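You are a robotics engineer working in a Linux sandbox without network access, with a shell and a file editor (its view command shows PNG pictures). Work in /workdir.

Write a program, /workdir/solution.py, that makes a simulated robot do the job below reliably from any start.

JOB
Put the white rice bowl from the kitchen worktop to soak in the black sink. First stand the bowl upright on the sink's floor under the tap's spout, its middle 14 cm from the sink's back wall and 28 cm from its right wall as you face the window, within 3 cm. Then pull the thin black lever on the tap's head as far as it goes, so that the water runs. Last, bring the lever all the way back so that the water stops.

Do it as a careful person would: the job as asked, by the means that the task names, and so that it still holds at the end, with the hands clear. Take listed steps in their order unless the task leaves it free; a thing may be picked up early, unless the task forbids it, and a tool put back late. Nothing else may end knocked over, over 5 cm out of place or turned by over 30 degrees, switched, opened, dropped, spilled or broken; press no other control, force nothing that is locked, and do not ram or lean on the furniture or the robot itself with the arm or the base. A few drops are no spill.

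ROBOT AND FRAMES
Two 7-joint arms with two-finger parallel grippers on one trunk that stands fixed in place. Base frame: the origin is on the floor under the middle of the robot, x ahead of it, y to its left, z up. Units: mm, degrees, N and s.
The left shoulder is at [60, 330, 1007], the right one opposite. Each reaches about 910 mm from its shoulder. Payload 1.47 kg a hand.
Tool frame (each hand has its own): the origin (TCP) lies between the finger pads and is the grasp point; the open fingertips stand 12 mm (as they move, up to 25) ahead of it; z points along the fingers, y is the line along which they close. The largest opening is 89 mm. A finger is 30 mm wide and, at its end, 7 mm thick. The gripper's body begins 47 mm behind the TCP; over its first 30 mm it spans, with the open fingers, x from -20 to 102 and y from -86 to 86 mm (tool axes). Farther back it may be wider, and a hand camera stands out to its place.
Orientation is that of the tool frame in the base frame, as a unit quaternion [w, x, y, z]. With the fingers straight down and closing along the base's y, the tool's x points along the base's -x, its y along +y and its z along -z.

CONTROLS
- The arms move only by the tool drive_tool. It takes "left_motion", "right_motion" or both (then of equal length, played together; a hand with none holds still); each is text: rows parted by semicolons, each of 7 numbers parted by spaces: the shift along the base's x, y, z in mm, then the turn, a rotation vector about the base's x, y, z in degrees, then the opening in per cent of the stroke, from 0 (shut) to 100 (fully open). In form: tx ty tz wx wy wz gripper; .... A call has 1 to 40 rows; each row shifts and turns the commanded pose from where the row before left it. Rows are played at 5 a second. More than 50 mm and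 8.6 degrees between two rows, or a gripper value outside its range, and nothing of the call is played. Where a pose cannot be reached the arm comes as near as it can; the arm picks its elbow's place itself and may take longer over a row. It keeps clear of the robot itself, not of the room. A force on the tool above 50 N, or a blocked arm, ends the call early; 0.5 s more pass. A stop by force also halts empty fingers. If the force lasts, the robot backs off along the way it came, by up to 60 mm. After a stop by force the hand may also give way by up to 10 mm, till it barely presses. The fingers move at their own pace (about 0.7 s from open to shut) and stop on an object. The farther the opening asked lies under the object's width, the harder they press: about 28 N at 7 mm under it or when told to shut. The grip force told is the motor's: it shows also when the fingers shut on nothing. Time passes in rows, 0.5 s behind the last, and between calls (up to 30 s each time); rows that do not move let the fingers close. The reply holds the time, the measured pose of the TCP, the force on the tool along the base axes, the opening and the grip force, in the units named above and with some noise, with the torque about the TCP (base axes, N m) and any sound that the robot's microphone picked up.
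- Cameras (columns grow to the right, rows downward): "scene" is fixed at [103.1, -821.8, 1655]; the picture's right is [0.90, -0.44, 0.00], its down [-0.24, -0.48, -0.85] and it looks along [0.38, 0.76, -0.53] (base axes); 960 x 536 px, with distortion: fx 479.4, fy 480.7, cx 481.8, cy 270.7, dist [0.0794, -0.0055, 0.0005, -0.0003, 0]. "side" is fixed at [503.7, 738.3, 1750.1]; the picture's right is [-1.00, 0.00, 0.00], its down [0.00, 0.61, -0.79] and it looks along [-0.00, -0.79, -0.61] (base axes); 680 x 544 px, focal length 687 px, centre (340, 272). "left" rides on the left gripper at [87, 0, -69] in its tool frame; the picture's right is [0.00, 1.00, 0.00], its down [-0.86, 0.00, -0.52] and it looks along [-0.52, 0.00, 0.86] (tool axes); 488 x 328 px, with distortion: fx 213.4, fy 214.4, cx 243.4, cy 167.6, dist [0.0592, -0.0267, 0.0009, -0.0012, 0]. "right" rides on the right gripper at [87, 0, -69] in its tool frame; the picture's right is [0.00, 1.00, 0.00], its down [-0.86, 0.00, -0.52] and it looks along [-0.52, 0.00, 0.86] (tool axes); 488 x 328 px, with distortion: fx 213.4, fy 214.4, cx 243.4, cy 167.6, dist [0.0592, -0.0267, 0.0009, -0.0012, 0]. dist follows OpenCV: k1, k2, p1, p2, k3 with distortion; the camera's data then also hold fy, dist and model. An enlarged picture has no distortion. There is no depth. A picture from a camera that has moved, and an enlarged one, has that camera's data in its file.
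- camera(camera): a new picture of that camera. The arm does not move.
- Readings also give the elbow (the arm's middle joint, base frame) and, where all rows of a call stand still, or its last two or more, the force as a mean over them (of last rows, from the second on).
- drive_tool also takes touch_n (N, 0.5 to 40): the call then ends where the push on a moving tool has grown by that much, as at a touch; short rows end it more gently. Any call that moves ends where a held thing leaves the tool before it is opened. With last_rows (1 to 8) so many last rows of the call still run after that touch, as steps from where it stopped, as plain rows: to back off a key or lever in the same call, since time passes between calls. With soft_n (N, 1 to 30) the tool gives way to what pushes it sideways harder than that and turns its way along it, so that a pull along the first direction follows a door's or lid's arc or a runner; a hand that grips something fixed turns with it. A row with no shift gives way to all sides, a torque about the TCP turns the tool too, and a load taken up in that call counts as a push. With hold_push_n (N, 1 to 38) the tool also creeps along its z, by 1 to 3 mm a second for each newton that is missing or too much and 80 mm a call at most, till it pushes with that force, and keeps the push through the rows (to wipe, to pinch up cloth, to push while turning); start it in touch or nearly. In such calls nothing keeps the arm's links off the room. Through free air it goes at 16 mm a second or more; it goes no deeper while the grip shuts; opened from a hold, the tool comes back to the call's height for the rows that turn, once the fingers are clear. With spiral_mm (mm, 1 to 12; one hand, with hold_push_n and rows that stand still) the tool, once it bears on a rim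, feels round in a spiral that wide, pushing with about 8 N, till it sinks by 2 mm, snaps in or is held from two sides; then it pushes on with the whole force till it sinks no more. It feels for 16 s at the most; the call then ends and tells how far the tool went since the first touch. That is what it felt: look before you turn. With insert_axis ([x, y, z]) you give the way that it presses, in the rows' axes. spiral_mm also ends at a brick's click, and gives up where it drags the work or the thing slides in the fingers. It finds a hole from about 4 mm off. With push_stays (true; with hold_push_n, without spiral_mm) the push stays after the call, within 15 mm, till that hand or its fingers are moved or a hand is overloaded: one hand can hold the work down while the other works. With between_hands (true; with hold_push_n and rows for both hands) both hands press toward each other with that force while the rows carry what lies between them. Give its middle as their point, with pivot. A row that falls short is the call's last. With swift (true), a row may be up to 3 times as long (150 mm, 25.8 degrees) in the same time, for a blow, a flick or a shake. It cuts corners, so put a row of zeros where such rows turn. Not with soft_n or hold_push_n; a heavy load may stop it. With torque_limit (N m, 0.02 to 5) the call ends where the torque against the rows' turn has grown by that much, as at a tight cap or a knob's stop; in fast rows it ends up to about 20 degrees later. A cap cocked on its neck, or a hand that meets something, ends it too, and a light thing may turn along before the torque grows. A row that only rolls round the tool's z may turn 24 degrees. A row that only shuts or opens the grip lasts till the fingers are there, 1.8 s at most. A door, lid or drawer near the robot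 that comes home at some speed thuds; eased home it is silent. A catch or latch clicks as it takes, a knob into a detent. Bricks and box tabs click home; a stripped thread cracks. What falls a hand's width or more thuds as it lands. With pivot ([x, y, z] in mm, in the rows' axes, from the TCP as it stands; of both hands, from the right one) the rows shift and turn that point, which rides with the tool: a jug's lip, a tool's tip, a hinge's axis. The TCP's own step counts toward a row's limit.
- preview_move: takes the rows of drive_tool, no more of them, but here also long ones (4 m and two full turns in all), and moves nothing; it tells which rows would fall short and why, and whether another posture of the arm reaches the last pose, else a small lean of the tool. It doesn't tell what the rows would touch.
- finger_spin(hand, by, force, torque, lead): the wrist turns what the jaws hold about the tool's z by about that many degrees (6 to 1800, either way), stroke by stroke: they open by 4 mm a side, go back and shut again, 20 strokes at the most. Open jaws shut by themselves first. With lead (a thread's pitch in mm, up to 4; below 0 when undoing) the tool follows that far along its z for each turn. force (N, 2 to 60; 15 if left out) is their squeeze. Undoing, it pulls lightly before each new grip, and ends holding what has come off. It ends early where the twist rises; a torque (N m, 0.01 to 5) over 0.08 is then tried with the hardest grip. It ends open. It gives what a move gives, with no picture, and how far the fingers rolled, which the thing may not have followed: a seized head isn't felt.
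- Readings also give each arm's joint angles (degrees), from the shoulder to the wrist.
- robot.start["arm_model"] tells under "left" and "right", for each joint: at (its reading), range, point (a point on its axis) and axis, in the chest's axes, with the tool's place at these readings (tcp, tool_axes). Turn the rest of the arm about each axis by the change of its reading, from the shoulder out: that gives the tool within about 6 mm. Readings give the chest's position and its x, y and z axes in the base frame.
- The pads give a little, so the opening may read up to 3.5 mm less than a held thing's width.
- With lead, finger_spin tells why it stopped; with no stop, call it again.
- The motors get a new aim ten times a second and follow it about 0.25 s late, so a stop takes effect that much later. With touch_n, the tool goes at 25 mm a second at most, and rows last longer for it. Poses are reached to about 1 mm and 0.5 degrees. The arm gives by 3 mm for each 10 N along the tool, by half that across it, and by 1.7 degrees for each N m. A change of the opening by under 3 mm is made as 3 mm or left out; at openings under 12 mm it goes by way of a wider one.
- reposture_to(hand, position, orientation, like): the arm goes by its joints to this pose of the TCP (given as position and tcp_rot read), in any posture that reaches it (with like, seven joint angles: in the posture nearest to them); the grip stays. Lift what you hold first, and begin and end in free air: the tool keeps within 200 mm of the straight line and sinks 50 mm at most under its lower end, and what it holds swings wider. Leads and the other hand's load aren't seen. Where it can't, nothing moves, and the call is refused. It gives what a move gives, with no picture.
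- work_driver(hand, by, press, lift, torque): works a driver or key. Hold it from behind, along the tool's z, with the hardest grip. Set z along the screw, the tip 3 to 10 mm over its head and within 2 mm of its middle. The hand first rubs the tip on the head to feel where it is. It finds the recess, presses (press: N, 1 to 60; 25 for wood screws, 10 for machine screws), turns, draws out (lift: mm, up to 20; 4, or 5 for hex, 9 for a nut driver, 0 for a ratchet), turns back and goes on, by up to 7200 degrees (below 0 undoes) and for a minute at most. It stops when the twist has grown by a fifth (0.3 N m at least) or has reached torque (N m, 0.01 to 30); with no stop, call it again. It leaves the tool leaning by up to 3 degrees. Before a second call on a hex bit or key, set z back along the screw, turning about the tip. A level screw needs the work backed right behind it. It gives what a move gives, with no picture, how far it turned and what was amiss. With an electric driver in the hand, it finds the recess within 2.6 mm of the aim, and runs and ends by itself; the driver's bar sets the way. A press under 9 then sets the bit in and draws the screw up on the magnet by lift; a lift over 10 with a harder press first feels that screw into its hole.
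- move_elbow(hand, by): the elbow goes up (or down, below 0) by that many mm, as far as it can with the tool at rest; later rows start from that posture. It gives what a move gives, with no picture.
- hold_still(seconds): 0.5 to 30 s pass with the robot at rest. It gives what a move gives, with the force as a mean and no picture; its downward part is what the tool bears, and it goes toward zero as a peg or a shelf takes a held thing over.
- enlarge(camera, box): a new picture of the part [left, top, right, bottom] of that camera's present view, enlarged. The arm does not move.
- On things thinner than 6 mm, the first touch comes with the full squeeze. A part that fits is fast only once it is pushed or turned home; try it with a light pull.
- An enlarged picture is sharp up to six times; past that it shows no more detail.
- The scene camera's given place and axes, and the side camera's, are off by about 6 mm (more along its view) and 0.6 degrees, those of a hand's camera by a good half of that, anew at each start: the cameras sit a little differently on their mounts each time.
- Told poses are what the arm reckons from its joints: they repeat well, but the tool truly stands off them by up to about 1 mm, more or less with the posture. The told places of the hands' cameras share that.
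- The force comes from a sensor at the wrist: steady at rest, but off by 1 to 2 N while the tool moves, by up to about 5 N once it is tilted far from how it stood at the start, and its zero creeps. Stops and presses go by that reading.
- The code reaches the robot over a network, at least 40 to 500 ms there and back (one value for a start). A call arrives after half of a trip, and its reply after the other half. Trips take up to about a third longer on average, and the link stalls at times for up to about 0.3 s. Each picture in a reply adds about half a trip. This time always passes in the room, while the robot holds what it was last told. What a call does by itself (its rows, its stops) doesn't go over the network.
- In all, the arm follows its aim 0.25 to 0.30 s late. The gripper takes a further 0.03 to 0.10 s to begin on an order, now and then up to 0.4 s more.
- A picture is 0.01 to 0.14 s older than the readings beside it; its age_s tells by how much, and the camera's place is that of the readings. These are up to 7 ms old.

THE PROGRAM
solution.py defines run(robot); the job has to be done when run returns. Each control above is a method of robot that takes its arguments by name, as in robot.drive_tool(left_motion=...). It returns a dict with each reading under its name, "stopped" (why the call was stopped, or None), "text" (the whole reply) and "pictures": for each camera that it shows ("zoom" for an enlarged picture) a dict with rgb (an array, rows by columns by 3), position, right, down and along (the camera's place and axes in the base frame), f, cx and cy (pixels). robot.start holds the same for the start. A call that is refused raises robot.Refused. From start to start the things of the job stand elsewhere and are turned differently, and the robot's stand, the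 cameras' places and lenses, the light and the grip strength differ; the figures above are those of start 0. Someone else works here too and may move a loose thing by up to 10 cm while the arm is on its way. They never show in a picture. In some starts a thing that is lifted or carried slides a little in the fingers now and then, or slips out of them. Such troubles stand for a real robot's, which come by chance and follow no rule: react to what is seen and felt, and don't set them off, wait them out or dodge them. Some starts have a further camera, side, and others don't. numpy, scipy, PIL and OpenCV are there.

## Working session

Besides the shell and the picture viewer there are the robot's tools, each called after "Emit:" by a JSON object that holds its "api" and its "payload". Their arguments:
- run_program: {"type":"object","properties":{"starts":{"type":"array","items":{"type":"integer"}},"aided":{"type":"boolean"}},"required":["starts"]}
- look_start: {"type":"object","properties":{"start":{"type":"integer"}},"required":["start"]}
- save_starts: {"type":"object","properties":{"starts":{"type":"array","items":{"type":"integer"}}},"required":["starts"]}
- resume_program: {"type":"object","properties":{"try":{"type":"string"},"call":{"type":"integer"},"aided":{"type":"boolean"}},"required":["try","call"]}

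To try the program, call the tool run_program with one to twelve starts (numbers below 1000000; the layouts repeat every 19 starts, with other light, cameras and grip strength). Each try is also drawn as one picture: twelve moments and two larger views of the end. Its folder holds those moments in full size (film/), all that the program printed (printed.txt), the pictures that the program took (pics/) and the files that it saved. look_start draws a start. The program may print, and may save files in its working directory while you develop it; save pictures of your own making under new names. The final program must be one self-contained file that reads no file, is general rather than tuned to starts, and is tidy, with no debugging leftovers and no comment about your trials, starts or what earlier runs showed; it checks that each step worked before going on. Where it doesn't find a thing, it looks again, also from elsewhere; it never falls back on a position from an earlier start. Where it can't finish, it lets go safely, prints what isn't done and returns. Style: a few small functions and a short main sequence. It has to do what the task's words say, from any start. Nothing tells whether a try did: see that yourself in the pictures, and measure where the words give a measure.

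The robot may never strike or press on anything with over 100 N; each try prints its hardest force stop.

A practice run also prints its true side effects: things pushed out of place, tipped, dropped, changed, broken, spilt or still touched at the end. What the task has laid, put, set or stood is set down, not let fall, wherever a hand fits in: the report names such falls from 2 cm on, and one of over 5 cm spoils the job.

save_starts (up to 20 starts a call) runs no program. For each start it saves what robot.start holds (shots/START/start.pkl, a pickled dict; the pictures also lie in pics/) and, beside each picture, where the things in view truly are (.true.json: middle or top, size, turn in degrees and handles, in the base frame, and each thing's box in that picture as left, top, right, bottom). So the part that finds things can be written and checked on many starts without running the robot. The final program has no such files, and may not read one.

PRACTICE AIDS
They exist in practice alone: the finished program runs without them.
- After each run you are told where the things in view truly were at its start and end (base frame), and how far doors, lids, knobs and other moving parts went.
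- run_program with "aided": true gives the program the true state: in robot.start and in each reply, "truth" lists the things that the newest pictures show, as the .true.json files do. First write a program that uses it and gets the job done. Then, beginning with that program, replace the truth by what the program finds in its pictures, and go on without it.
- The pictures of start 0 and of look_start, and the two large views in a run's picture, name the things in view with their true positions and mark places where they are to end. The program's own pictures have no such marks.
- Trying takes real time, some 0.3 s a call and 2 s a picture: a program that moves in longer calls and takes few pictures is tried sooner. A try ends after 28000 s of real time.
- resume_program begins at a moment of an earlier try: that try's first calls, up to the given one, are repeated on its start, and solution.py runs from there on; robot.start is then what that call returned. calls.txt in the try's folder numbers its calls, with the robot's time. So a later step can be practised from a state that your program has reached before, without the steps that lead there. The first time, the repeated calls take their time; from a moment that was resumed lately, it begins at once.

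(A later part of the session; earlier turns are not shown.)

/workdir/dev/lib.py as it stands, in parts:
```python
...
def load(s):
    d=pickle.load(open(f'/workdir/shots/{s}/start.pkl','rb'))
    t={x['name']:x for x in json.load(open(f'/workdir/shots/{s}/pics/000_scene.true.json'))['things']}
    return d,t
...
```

```bash
cd /workdir && cat dev/exp5.py && cat dev/exp4.py && cat dev/kin.py dev/mont.py; nproc
```

```text
import pickle
def things(r):
    t=r['truth']
    if isinstance(t,dict): t=t['things']
    return {x['name']:x for x in t}
def rim(c,az,side,depth=8):
    z=aim(az,27); return c-heading(az)*56.5+UP*57+z*depth, frame(z,heading(az+90*side))
SH=[]
def run(robot):
    np.set_printoptions(suppress=True,precision=1,linewidth=200)
    t=things(robot.start); s=t['kitchen sink']; K=turn(UP,s['yaw']+90); o=np.array([*s['top'][:2],0.])
    W=lambda *v: K@np.array(v,float)+o
    goal=W(60,-60,775); bowl=np.array([*t['rice bowl']['centre'][:2],930.])
    hands=[Hand(robot,n) for n in ('left','right')]
    hands.sort(key=lambda h:max(np.linalg.norm((x-h.shoulder)[:2]) for x in (goal,bowl)))
    h,idle=hands
    def shot(tag,cam=None):
        r=robot.camera(camera=cam or h.name); t=things(r); b=t.get('rice bowl')
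        SH.append(dict(tag=tag,pic=r['pictures'][cam or h.name],truth=t,sink=s,pose=h.pose,width=h.read('width'))); pickle.dump(SH,open('shots.pkl','wb'))
        print('SHOT',tag,b and (b['centre'],b['tilt']))
        return b and np.array([*b['centre'][:2],b['foot_top_z'][0]])
    az=80*np.sign(idle.shoulder[1])
    idle.swing(idle.shoulder+heading(az)*330+UP*250,frame(-UP,heading(az)))
    az=bearing(o-h.shoulder)
    h.swing(h.shoulder+heading(az)*330+UP*280,frame(-UP,heading(az)))
    h.grip=0
    h.move((o-heading(az)*220+UP*1350,frame(aim(az,45),UP)))
    shot('survey')
    az=bearing(goal-h.shoulder); side=np.sign(bearing(bowl-h.shoulder)-az)
    h.grip=50
    for i in range(4):
        p,R=rim(bowl,az,side)
        h.move((p-R[:,2]*110,R)); b=shot('pre110')
        if b is not None and np.linalg.norm(b-bowl)>3: bowl=b; continue
        h.move((p-R[:,2]*50,R)); b=shot('pre50')
        if b is not None and np.linalg.norm(b-bowl)>3: bowl=b; h.move((p-R[:,2]*110,R)); continue
        h.move((p,R),step=5,touch_n=4); b=shot('at')
        if b is not None and np.linalg.norm(b-bowl)>3: bowl=b; h.move((p-R[:,2]*110,R)); continue
        break
    h.jaws(0,5)
    h.move((p+UP*28,R),step=10)
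    shot('lifted')
    h.move(rim(W(30,-210,958),az,side),step=25)
    shot('over')
    if h.read('width')>2:
        h.move(rim(goal+UP*20,az,side),step=25)
        shot('low')
    if h.read('width')>2:
        h.move(rim(goal-UP*10,az,side),step=2,touch_n=3)
    h.jaws(35,4)
    p,R=h.pose
    h.move((p-R[:,2]*50,R),step=15)
    h.move((p-R[:,2]*110,R))
    shot('placed'); shot('end','scene')
def things(r):
    t=r['truth']
    if isinstance(t,dict): t=t['things']
    return {x['name']:x for x in t}
def run(robot):
    np.set_printoptions(suppress=True,precision=2,linewidth=200)
    t=things(robot.start); s=t['kitchen sink']; K=turn(UP,s['yaw']+90); o=np.array([*s['top'][:2],0.])
    W=lambda *v: K@np.array(v,float)+o
    goal=W(60,-60,775); bowl=np.array([*t['rice bowl']['centre'][:2],930.])
    hands=[Hand(robot,n) for n in ('left','right')]
    hands.sort(key=lambda h:max(np.linalg.norm((x-h.shoulder)[:2]) for x in (goal,bowl)))
    h,idle=hands
    az=80*np.sign(idle.shoulder[1])
    idle.swing(idle.shoulder+heading(az)*330+UP*250,frame(-UP,heading(az)))
    az=bearing(o-h.shoulder)
    h.swing(h.shoulder+heading(az)*330+UP*280,frame(-UP,heading(az)))
    u=K@heading(35); n=np.cross(u,UP); P0=W(65,-45,1171); P=P0+u*4+n*3+UP*2; H=P+u*45+UP*49; rod=u*np.cos(np.radians(33))+UP*np.sin(np.radians(33))
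    a0=bearing(H-h.shoulder); off=bearing(u)-a0
    az=bearing(u)-np.clip(off,-32,32)
    R=frame(aim(az,70),rod); h.grip=34
    h.move((H-R[:,2]*110,R)); h.look()
    for variant in ('torque','soft','softpivot'):
        print('====',variant)
        h.move((H-R[:,2]*45,R)); h.move((H,R),step=5,touch_n=5)
        F0,T0=h.read('force'),h.read('torque')
        h.jaws(0,5,soft_n=2)
        p0,R0=h.pose
        def mom():
            p,R=h.pose; F=h.read('force')-F0; T=h.read('torque')-T0
            print('   angle %.1f M %.3f'%(Rot.from_matrix(R@R0.T).as_rotvec(degrees=True)@n,n@(np.cross(p-P0,F)/1000+T)), 'F',np.array([u,n,UP])@F)
        mom()
        for sg in (1,-1):
            p,Q=h.pose
            try:
                if variant=='torque': h.play([np.r_[0,0,0,n*sg*1.5,0]]*32,'arc',pivot=list(map(float,P-p)),torque_limit=0.4)
                elif variant=='softpivot': h.play([np.r_[0,0,0,n*sg*1.5,0]]*32,'arc',pivot=list(map(float,P-p)),soft_n=3,touch_n=6)
                else: h.move(*[(P+turn(n,a*sg)@(p-P),turn(n,a*sg)@Q) for a in np.arange(1.5,48.1,1.5)],soft_n=3,touch_n=6)
            except robot.Refused as e: print('refused',e)
            mom()
        h.jaws(30)
        p,Q=h.pose; h.move((p-Q[:,2]*45,Q),step=20)
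from lib import *
class Arm:
    def __init__(s,start,hand):
        m=start['arm_model'][hand]; c=np.array(start['chest position'])
        s.at=np.radians(m['at']); s.rng=np.radians(m['range']); s.pt=np.array(m['point'])+c; s.ax=np.array(m['axis']); s.ax/=np.linalg.norm(s.ax,axis=1)[:,None]
        s.tcp=np.array(m['tcp'])+c; s.R=np.array(m['tool_axes']).T
    def fk(s,q):
        R=np.eye(3);t=np.zeros(3);P=[];A=[]
        for i in range(7):
            P.append(R@s.pt[i]+t);A.append(R@s.ax[i])
            r=cv2.Rodrigues(s.ax[i]*(q[i]-s.at[i]))[0]
            t=t+R@(s.pt[i]-r@s.pt[i]);R=R@r
        return R@s.tcp+t,R@s.R,np.array(P),np.array(A)
    def ik(s,p,R,q,it=60,free=(0,1,3,4,5,6)):
        q=q.copy();free=list(free)
        for k in range(it):
            pp,RR,P,A=s.fk(q)
            e=np.r_[(p-pp)/300,cv2.Rodrigues(R@RR.T)[0].ravel()]
            if np.linalg.norm(e)<1e-3: return q,True
            J=np.r_[np.cross(A,pp-P).T/300,A.T][:,free]
            dq=J.T@np.linalg.solve(J@J.T+1e-3*np.eye(6),e)
            q[free]+=dq*min(1,0.4/abs(dq).max())
            q[:6]=np.clip(q[:6],s.rng[:6,0],s.rng[:6,1])
        return q,False
if __name__=='__main__':
    d,t=load(0)
    np.set_printoptions(suppress=True,precision=1)
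    for h in ('left','right'):
        a=Arm(d,h)
        for q in ([0,0,0,0,0,0,0],[0,0,0,90,0,90,0],[20,20,0,90,0,90,0],[0,0,0,180,0,90,0],[0,0,0,15,0,0,0]):
            p,R,P,A=a.fk(np.radians(q)); print(h,q,'tcp',p,'z',R[:,2],'x',R[:,0],'elbow',P[3],'wrist',P[5],np.linalg.norm(P[5]-P[0]).round())
import sys
from PIL import Image, ImageDraw
def mont(paths,out,nc=4,w=488,h=328,gamma=1):
    im=Image.new('RGB',(w*nc,h*((len(paths)+nc-1)//nc)))
    for i,p in enumerate(paths):
        a=Image.open(p).convert('RGB').resize((w,h))
        if gamma!=1: a=a.point(lambda v:int(255*(v/255)**gamma))
        ImageDraw.Draw(a).text((3,3),p.replace('runs/','').replace('pics/',''),fill=(255,255,0))
        im.paste(a,((i%nc)*w,(i//nc)*h))
    im.save(out)
if __name__=='__main__':
    nc=int(sys.argv[1]); w=int(sys.argv[2]); a=Image.open(sys.argv[3]).size
    mont(sys.argv[3:],'/workdir/pics/a.png',nc,w,w*a[1]//a[0])
2
```

View /workdir/start0/pics/000_scene.png

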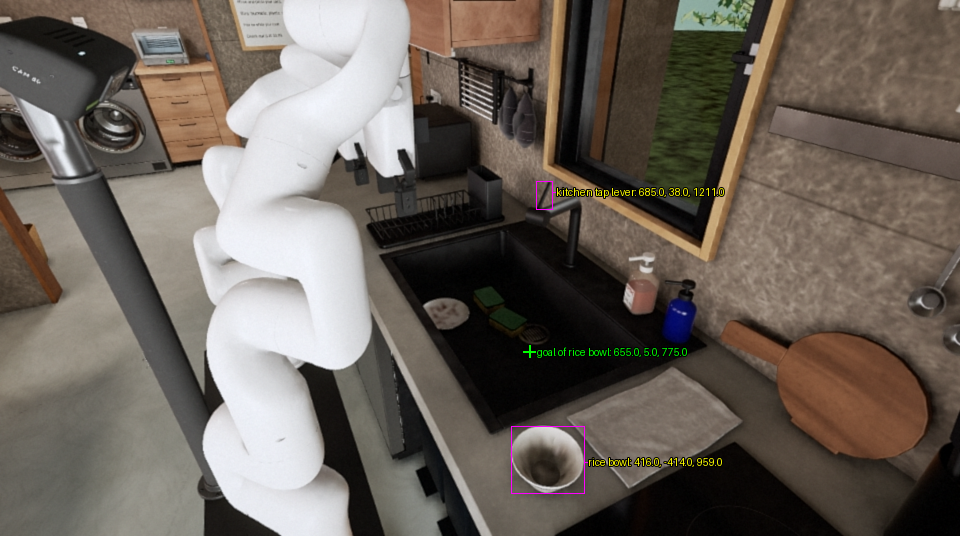

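```bash
cd /workdir && python3 dev/mont.py 4 480 $(for s in 0 1 2 3 4 5 6 7 8 9 10 11 12 13 14 15 16 17 18; do echo shots/$s/pics/000_scene.png; done) && ls shots/0 shots/0/pics
```

```text
shots/0:
pics
start.pkl

shots/0/pics:
000_left.json
000_left.png
000_left.true.json
000_right.json
000_right.png
000_right.true.json
000_scene.json
000_scene.png
000_scene.true.json
000_side.json
000_side.png
000_side.true.json
```

View /workdir/pics/a.png

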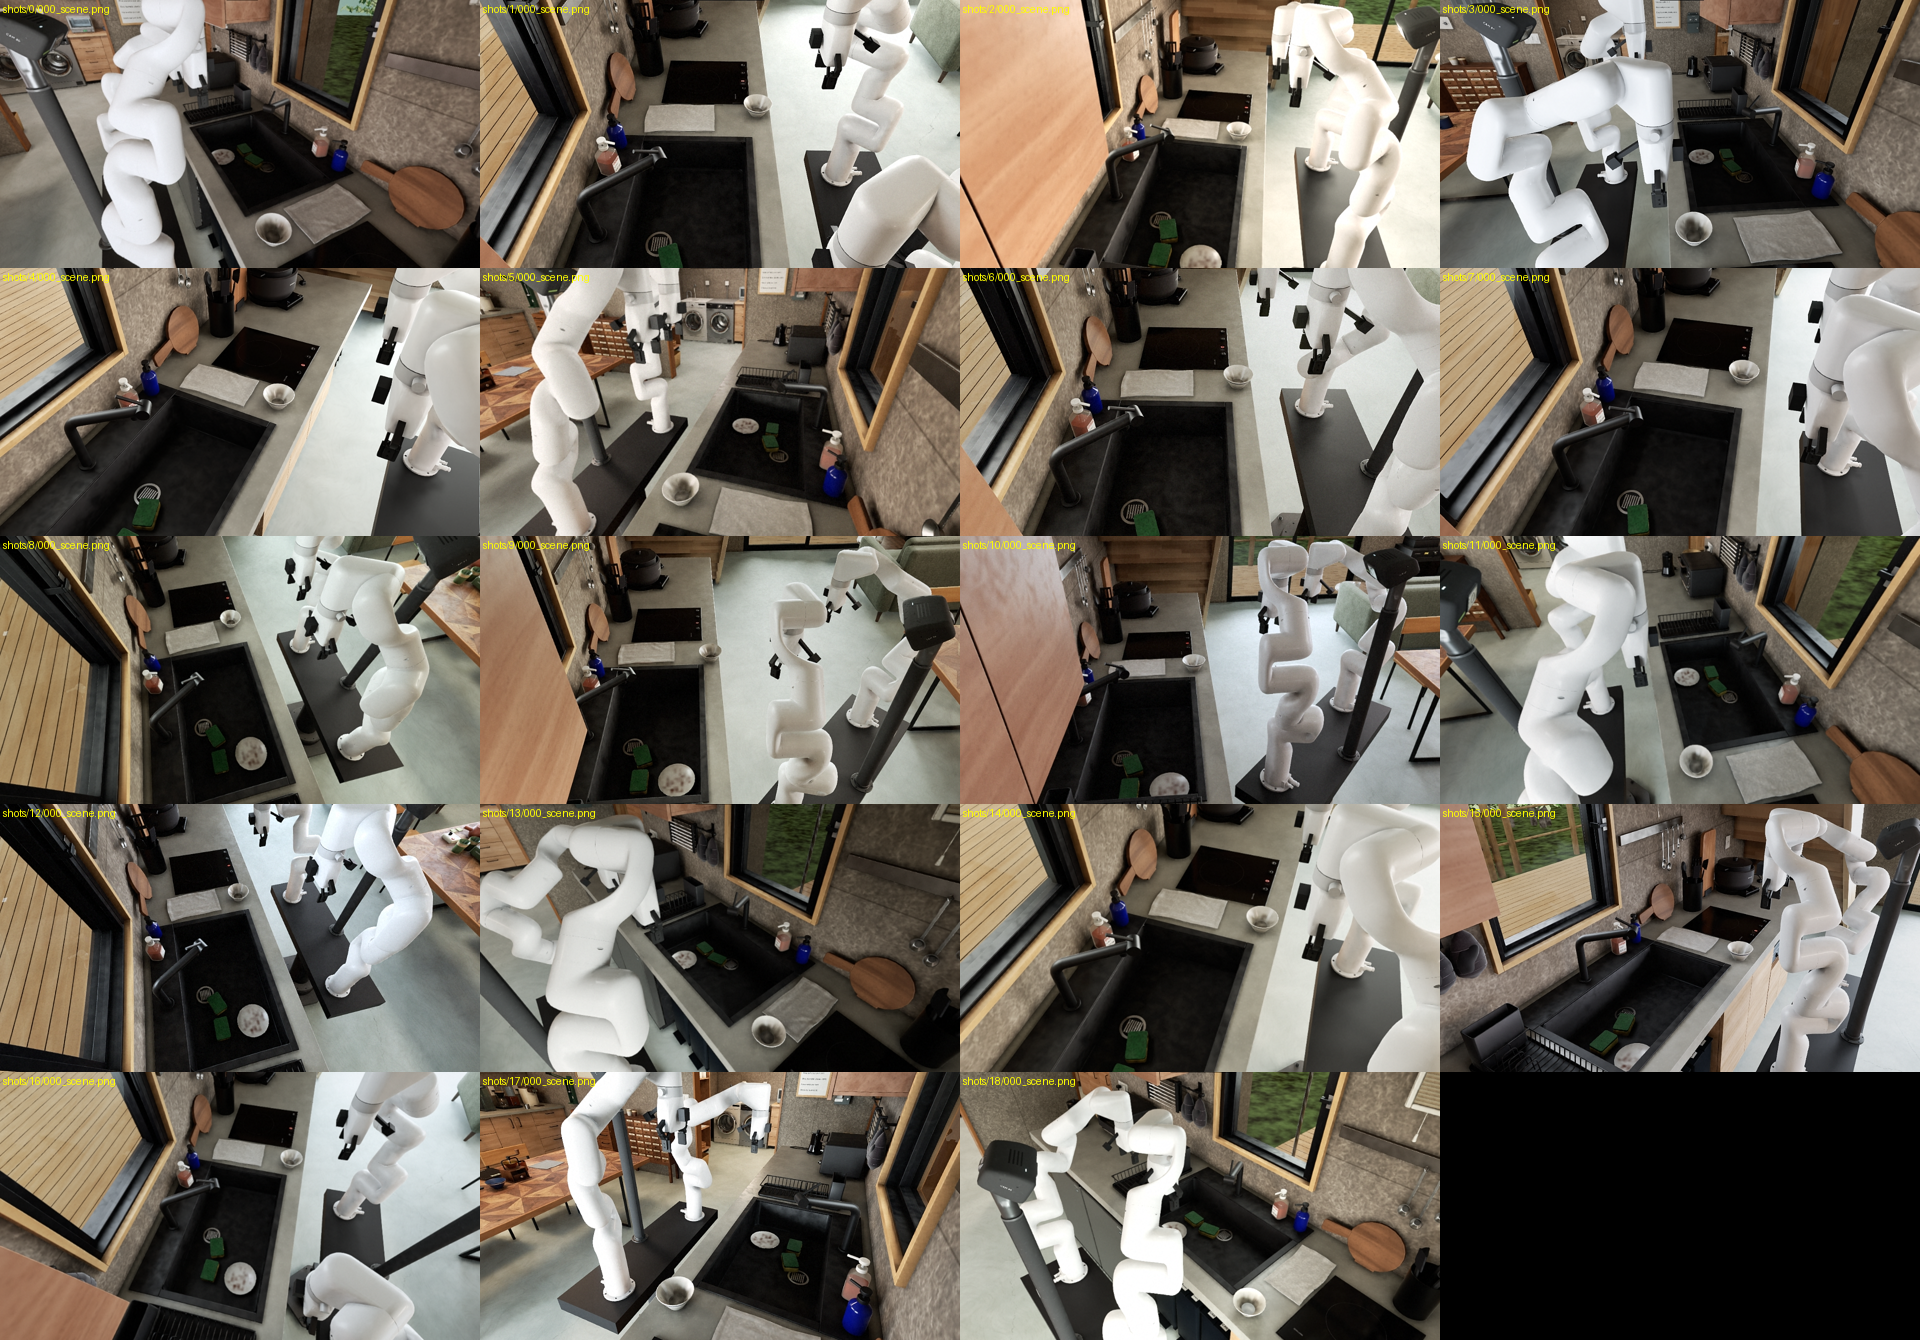

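```bash
cd /workdir && cat > dev/show.py <<'EOF'
import sys; sys.path.insert(0,'/workdir/dev')
from lib import *
import glob
def sheet(ims,out='/workdir/pics/a.png',nc=4,labels=None):
    h=max(i.shape[0] for i in ims); w=max(i.shape[1] for i in ims)
    S=np.zeros((h*((len(ims)+nc-1)//nc),w*nc,3),np.uint8)
    for k,i in enumerate(ims):
        i=np.ascontiguousarray(i if i.ndim==3 else np.dstack([i]*3)).astype(np.uint8)
        if labels: cv2.putText(i,str(labels[k]),(3,14),cv2.FONT_HERSHEY_SIMPLEX,0.45,(255,255,0),1)
        S[(k//nc)*h:(k//nc)*h+i.shape[0],(k%nc)*w:(k%nc)*w+i.shape[1]]=i
    Image.fromarray(S).save(out)
def shots(pattern='runs/008_start*'):
    for f in sorted(glob.glob('/workdir/'+pattern+'/shots.pkl')):
        for s in pickle.load(open(f,'rb')):
            s['run']=f.split('/')[-2]; yield s
EOF
python3 -c "
import sys; sys.path.insert(0,'dev')
from show import *
S=[s for s in shots() if s['tag']=='survey']
sheet([s['pic']['rgb'] for s in S],labels=[s['run'] for s in S])
ims=[];l=[]
for s in range(19):
    d,t=load(s)
    for h in ('left','right'): ims.append(cv2.resize(d['pictures'][h]['rgb'],(244,164),interpolation=cv2.INTER_AREA)); l.append(f'{s}{h}')
sheet(ims,'pics/b.png',8,l)
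"
```

```text
(no output)
```

View /workdir/pics/a.png

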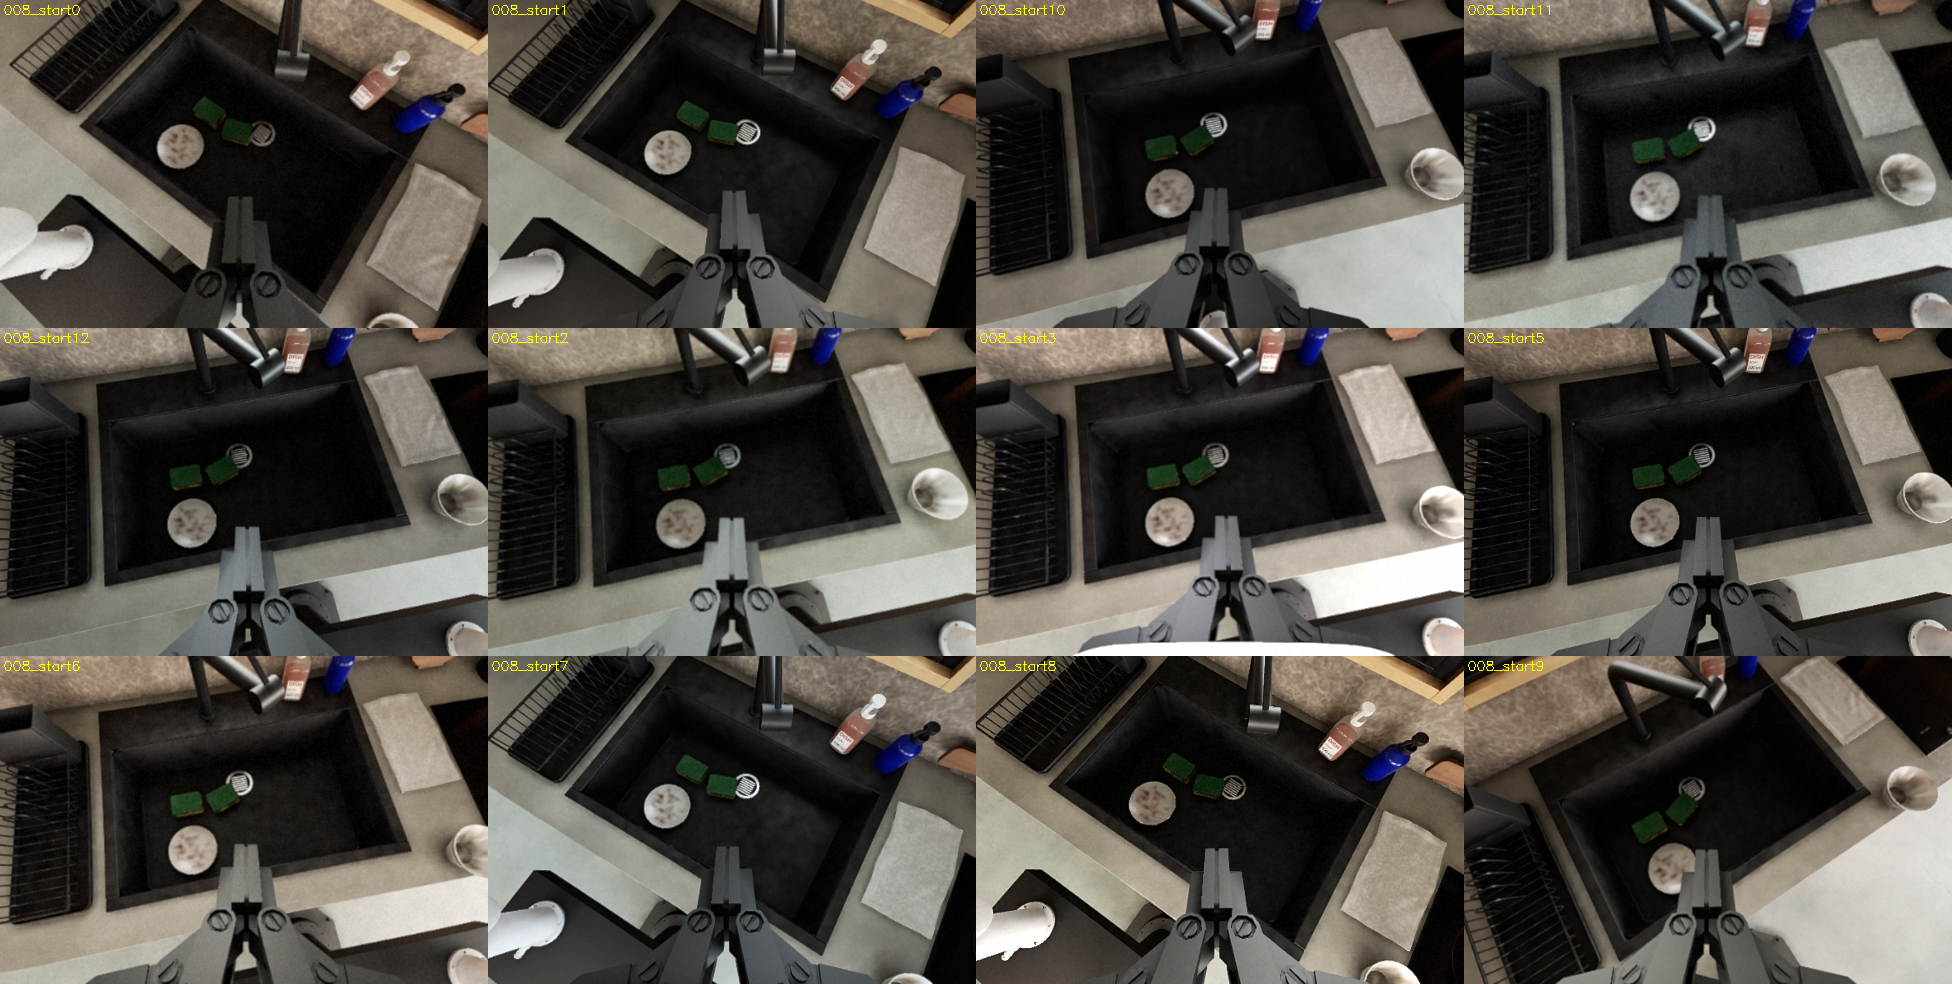

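View /workdir/pics/b.png

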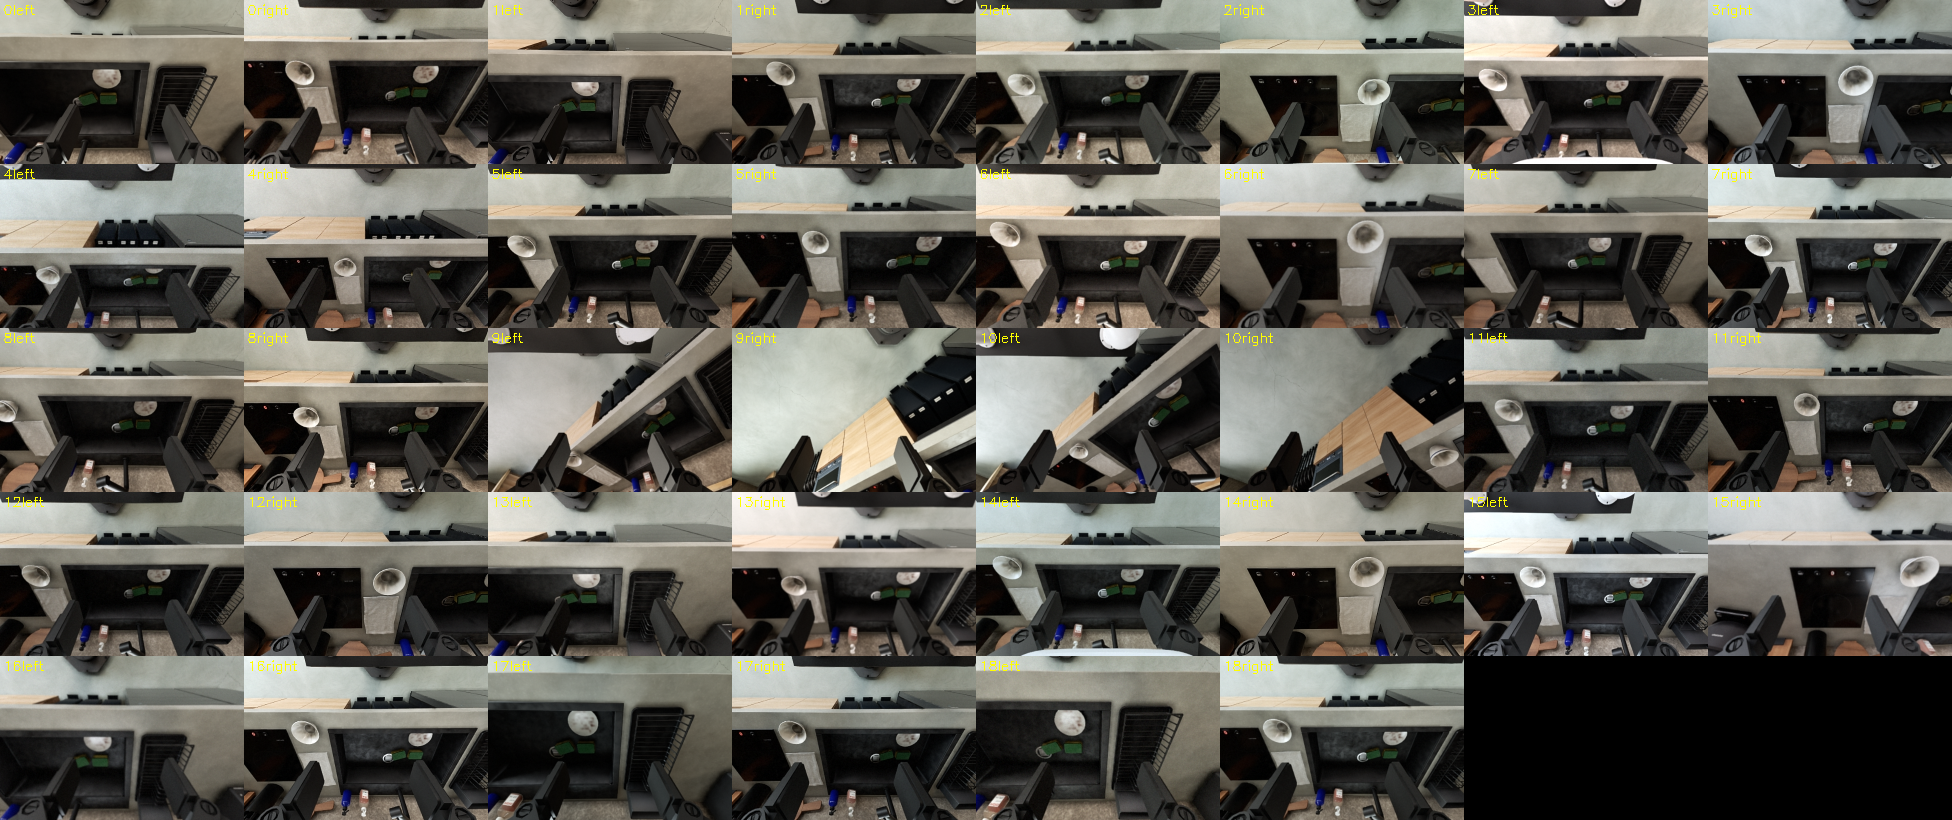

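```bash
cd /workdir && python3 -c "
import sys; sys.path.insert(0,'dev')
from show import *
S=[s for s in shots() if s['tag']=='pre110']
sheet([s['pic']['rgb'] for s in S],labels=[s['run'] for s in S])
S=[s for s in shots() if s['run'] in ('008_start2','008_start9') and s['tag'] not in('survey','end','pre110')]
sheet([s['pic']['rgb'] for s in S],'pics/b.png',labels=[s['run']+s['tag'] for s in S])
"
```

```text
(no output)
```

View /workdir/pics/a.png

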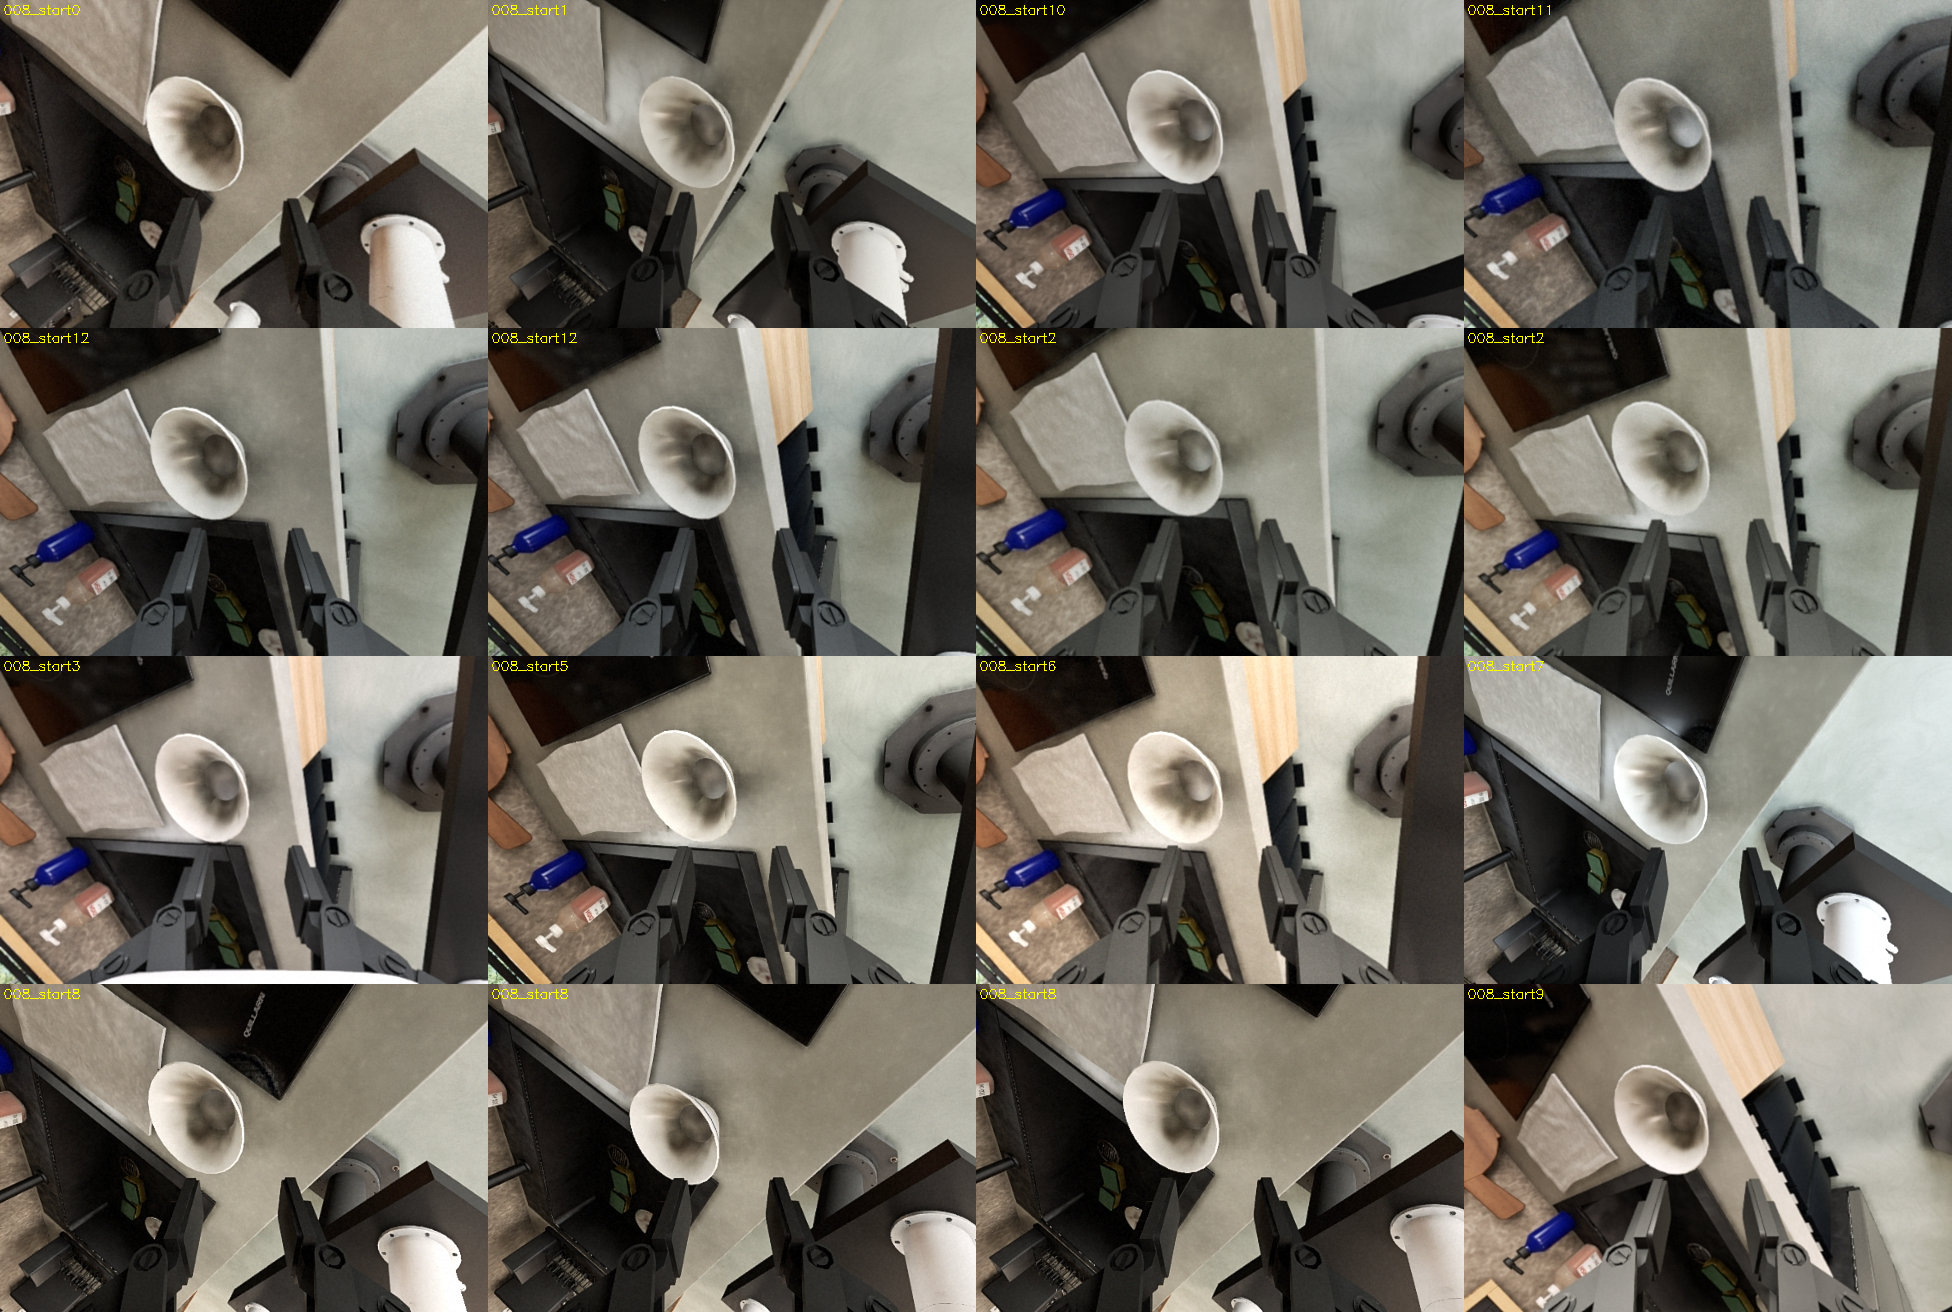

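View /workdir/pics/b.png

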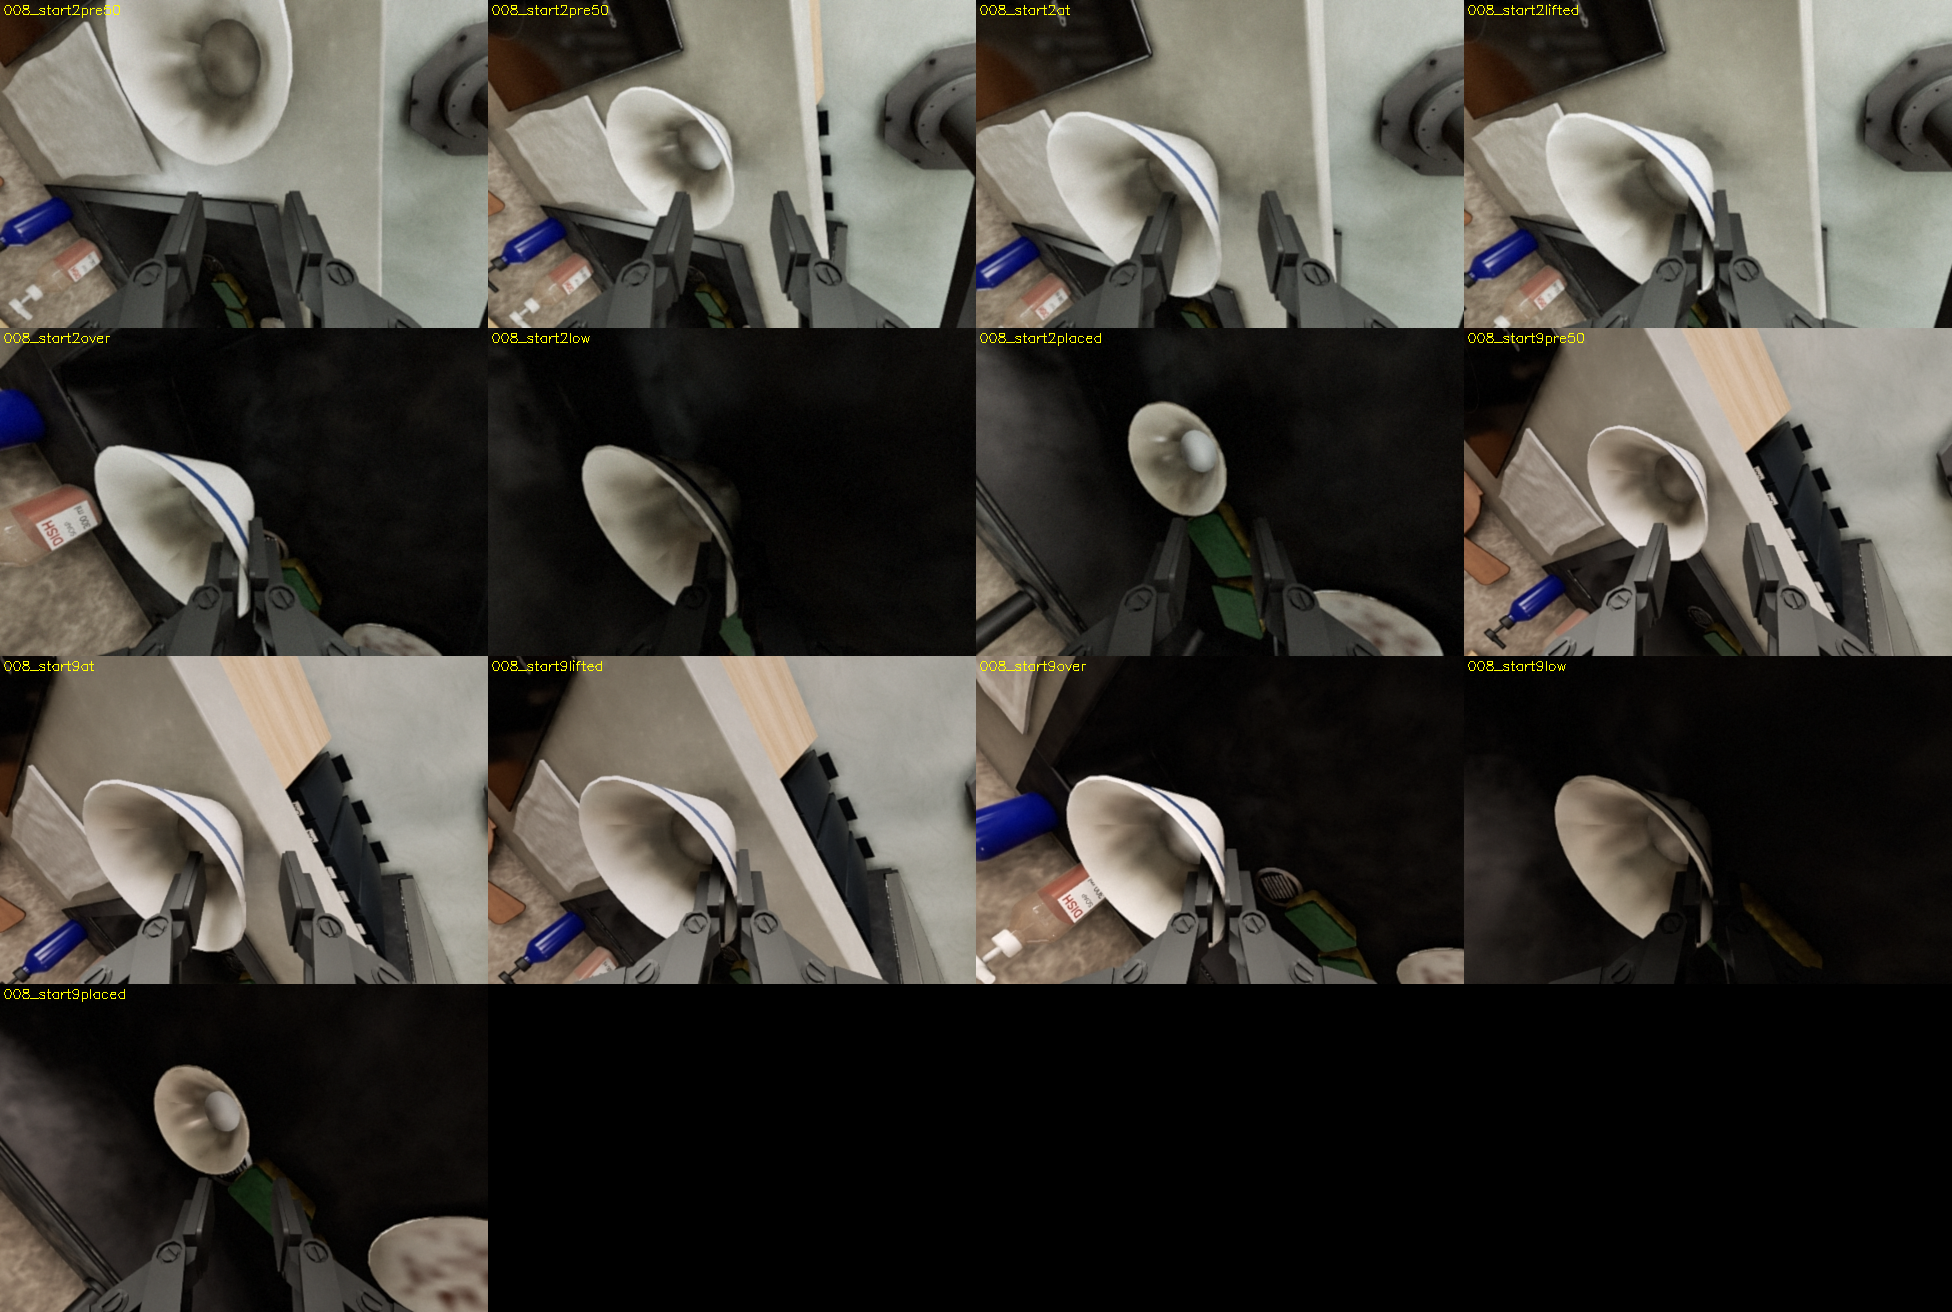

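```bash
cd /workdir && ls runs/006_start0/pics runs/006_start4/pics runs/002_start0/pics | grep png; python3 dev/mont.py 3 650 $(ls runs/006_start0/pics/*.png runs/006_start4/pics/*.png runs/002_start0/pics/*zoom*.png| grep -v 000_ | head -9); python3 -c "
import json;print(json.dumps([x for x in json.load(open('shots/0/pics/000_scene.true.json'))['things'] if 'tap' in x['name'] or 'bowl' in x['name'] or 'sink' in x['name']]))"
```

```text
000_left.png
000_right.png
000_scene.png
000_side.png
001_zoom.png
002_zoom.png
003_zoom.png
004_zoom.png
005_zoom.png
009_right.png
000_left.png
000_right.png
000_scene.png
000_side.png
005_right.png
008_right.png
011_right.png
027_right.png
028_scene.png
029_side.png
046_right.png
000_left.png
000_right.png
000_scene.png
000_side.png
005_left.png
008_left.png
011_left.png
027_left.png
028_scene.png
029_side.png
046_left.png
[{"name": "rice bowl", "centre": [416.0, -414.0, 959.0], "size": [116.0, 116.0, 57.0], "yaw": 89.0, "tilt": 0, "foot_top_z": [930.0, 987.0], "box": [511, 426, 584, 493]}, {"name": "kitchen sink", "top": [595.0, 65.0, 775.0], "size": [620.0, 340.0], "yaw": -90.0}, {"name": "kitchen tap lever", "centre": [685.0, 38.0, 1211.0], "handles": [[700.0, 48.0, 1223.0]], "moves": "turns", "axis": [0.57, -0.82, 0.0], "pivot": [660.0, 20.0, 1171.0], "now": -0.0, "shut_open": [0.0, 40.0], "box": [536, 181, 552, 209]}]
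```

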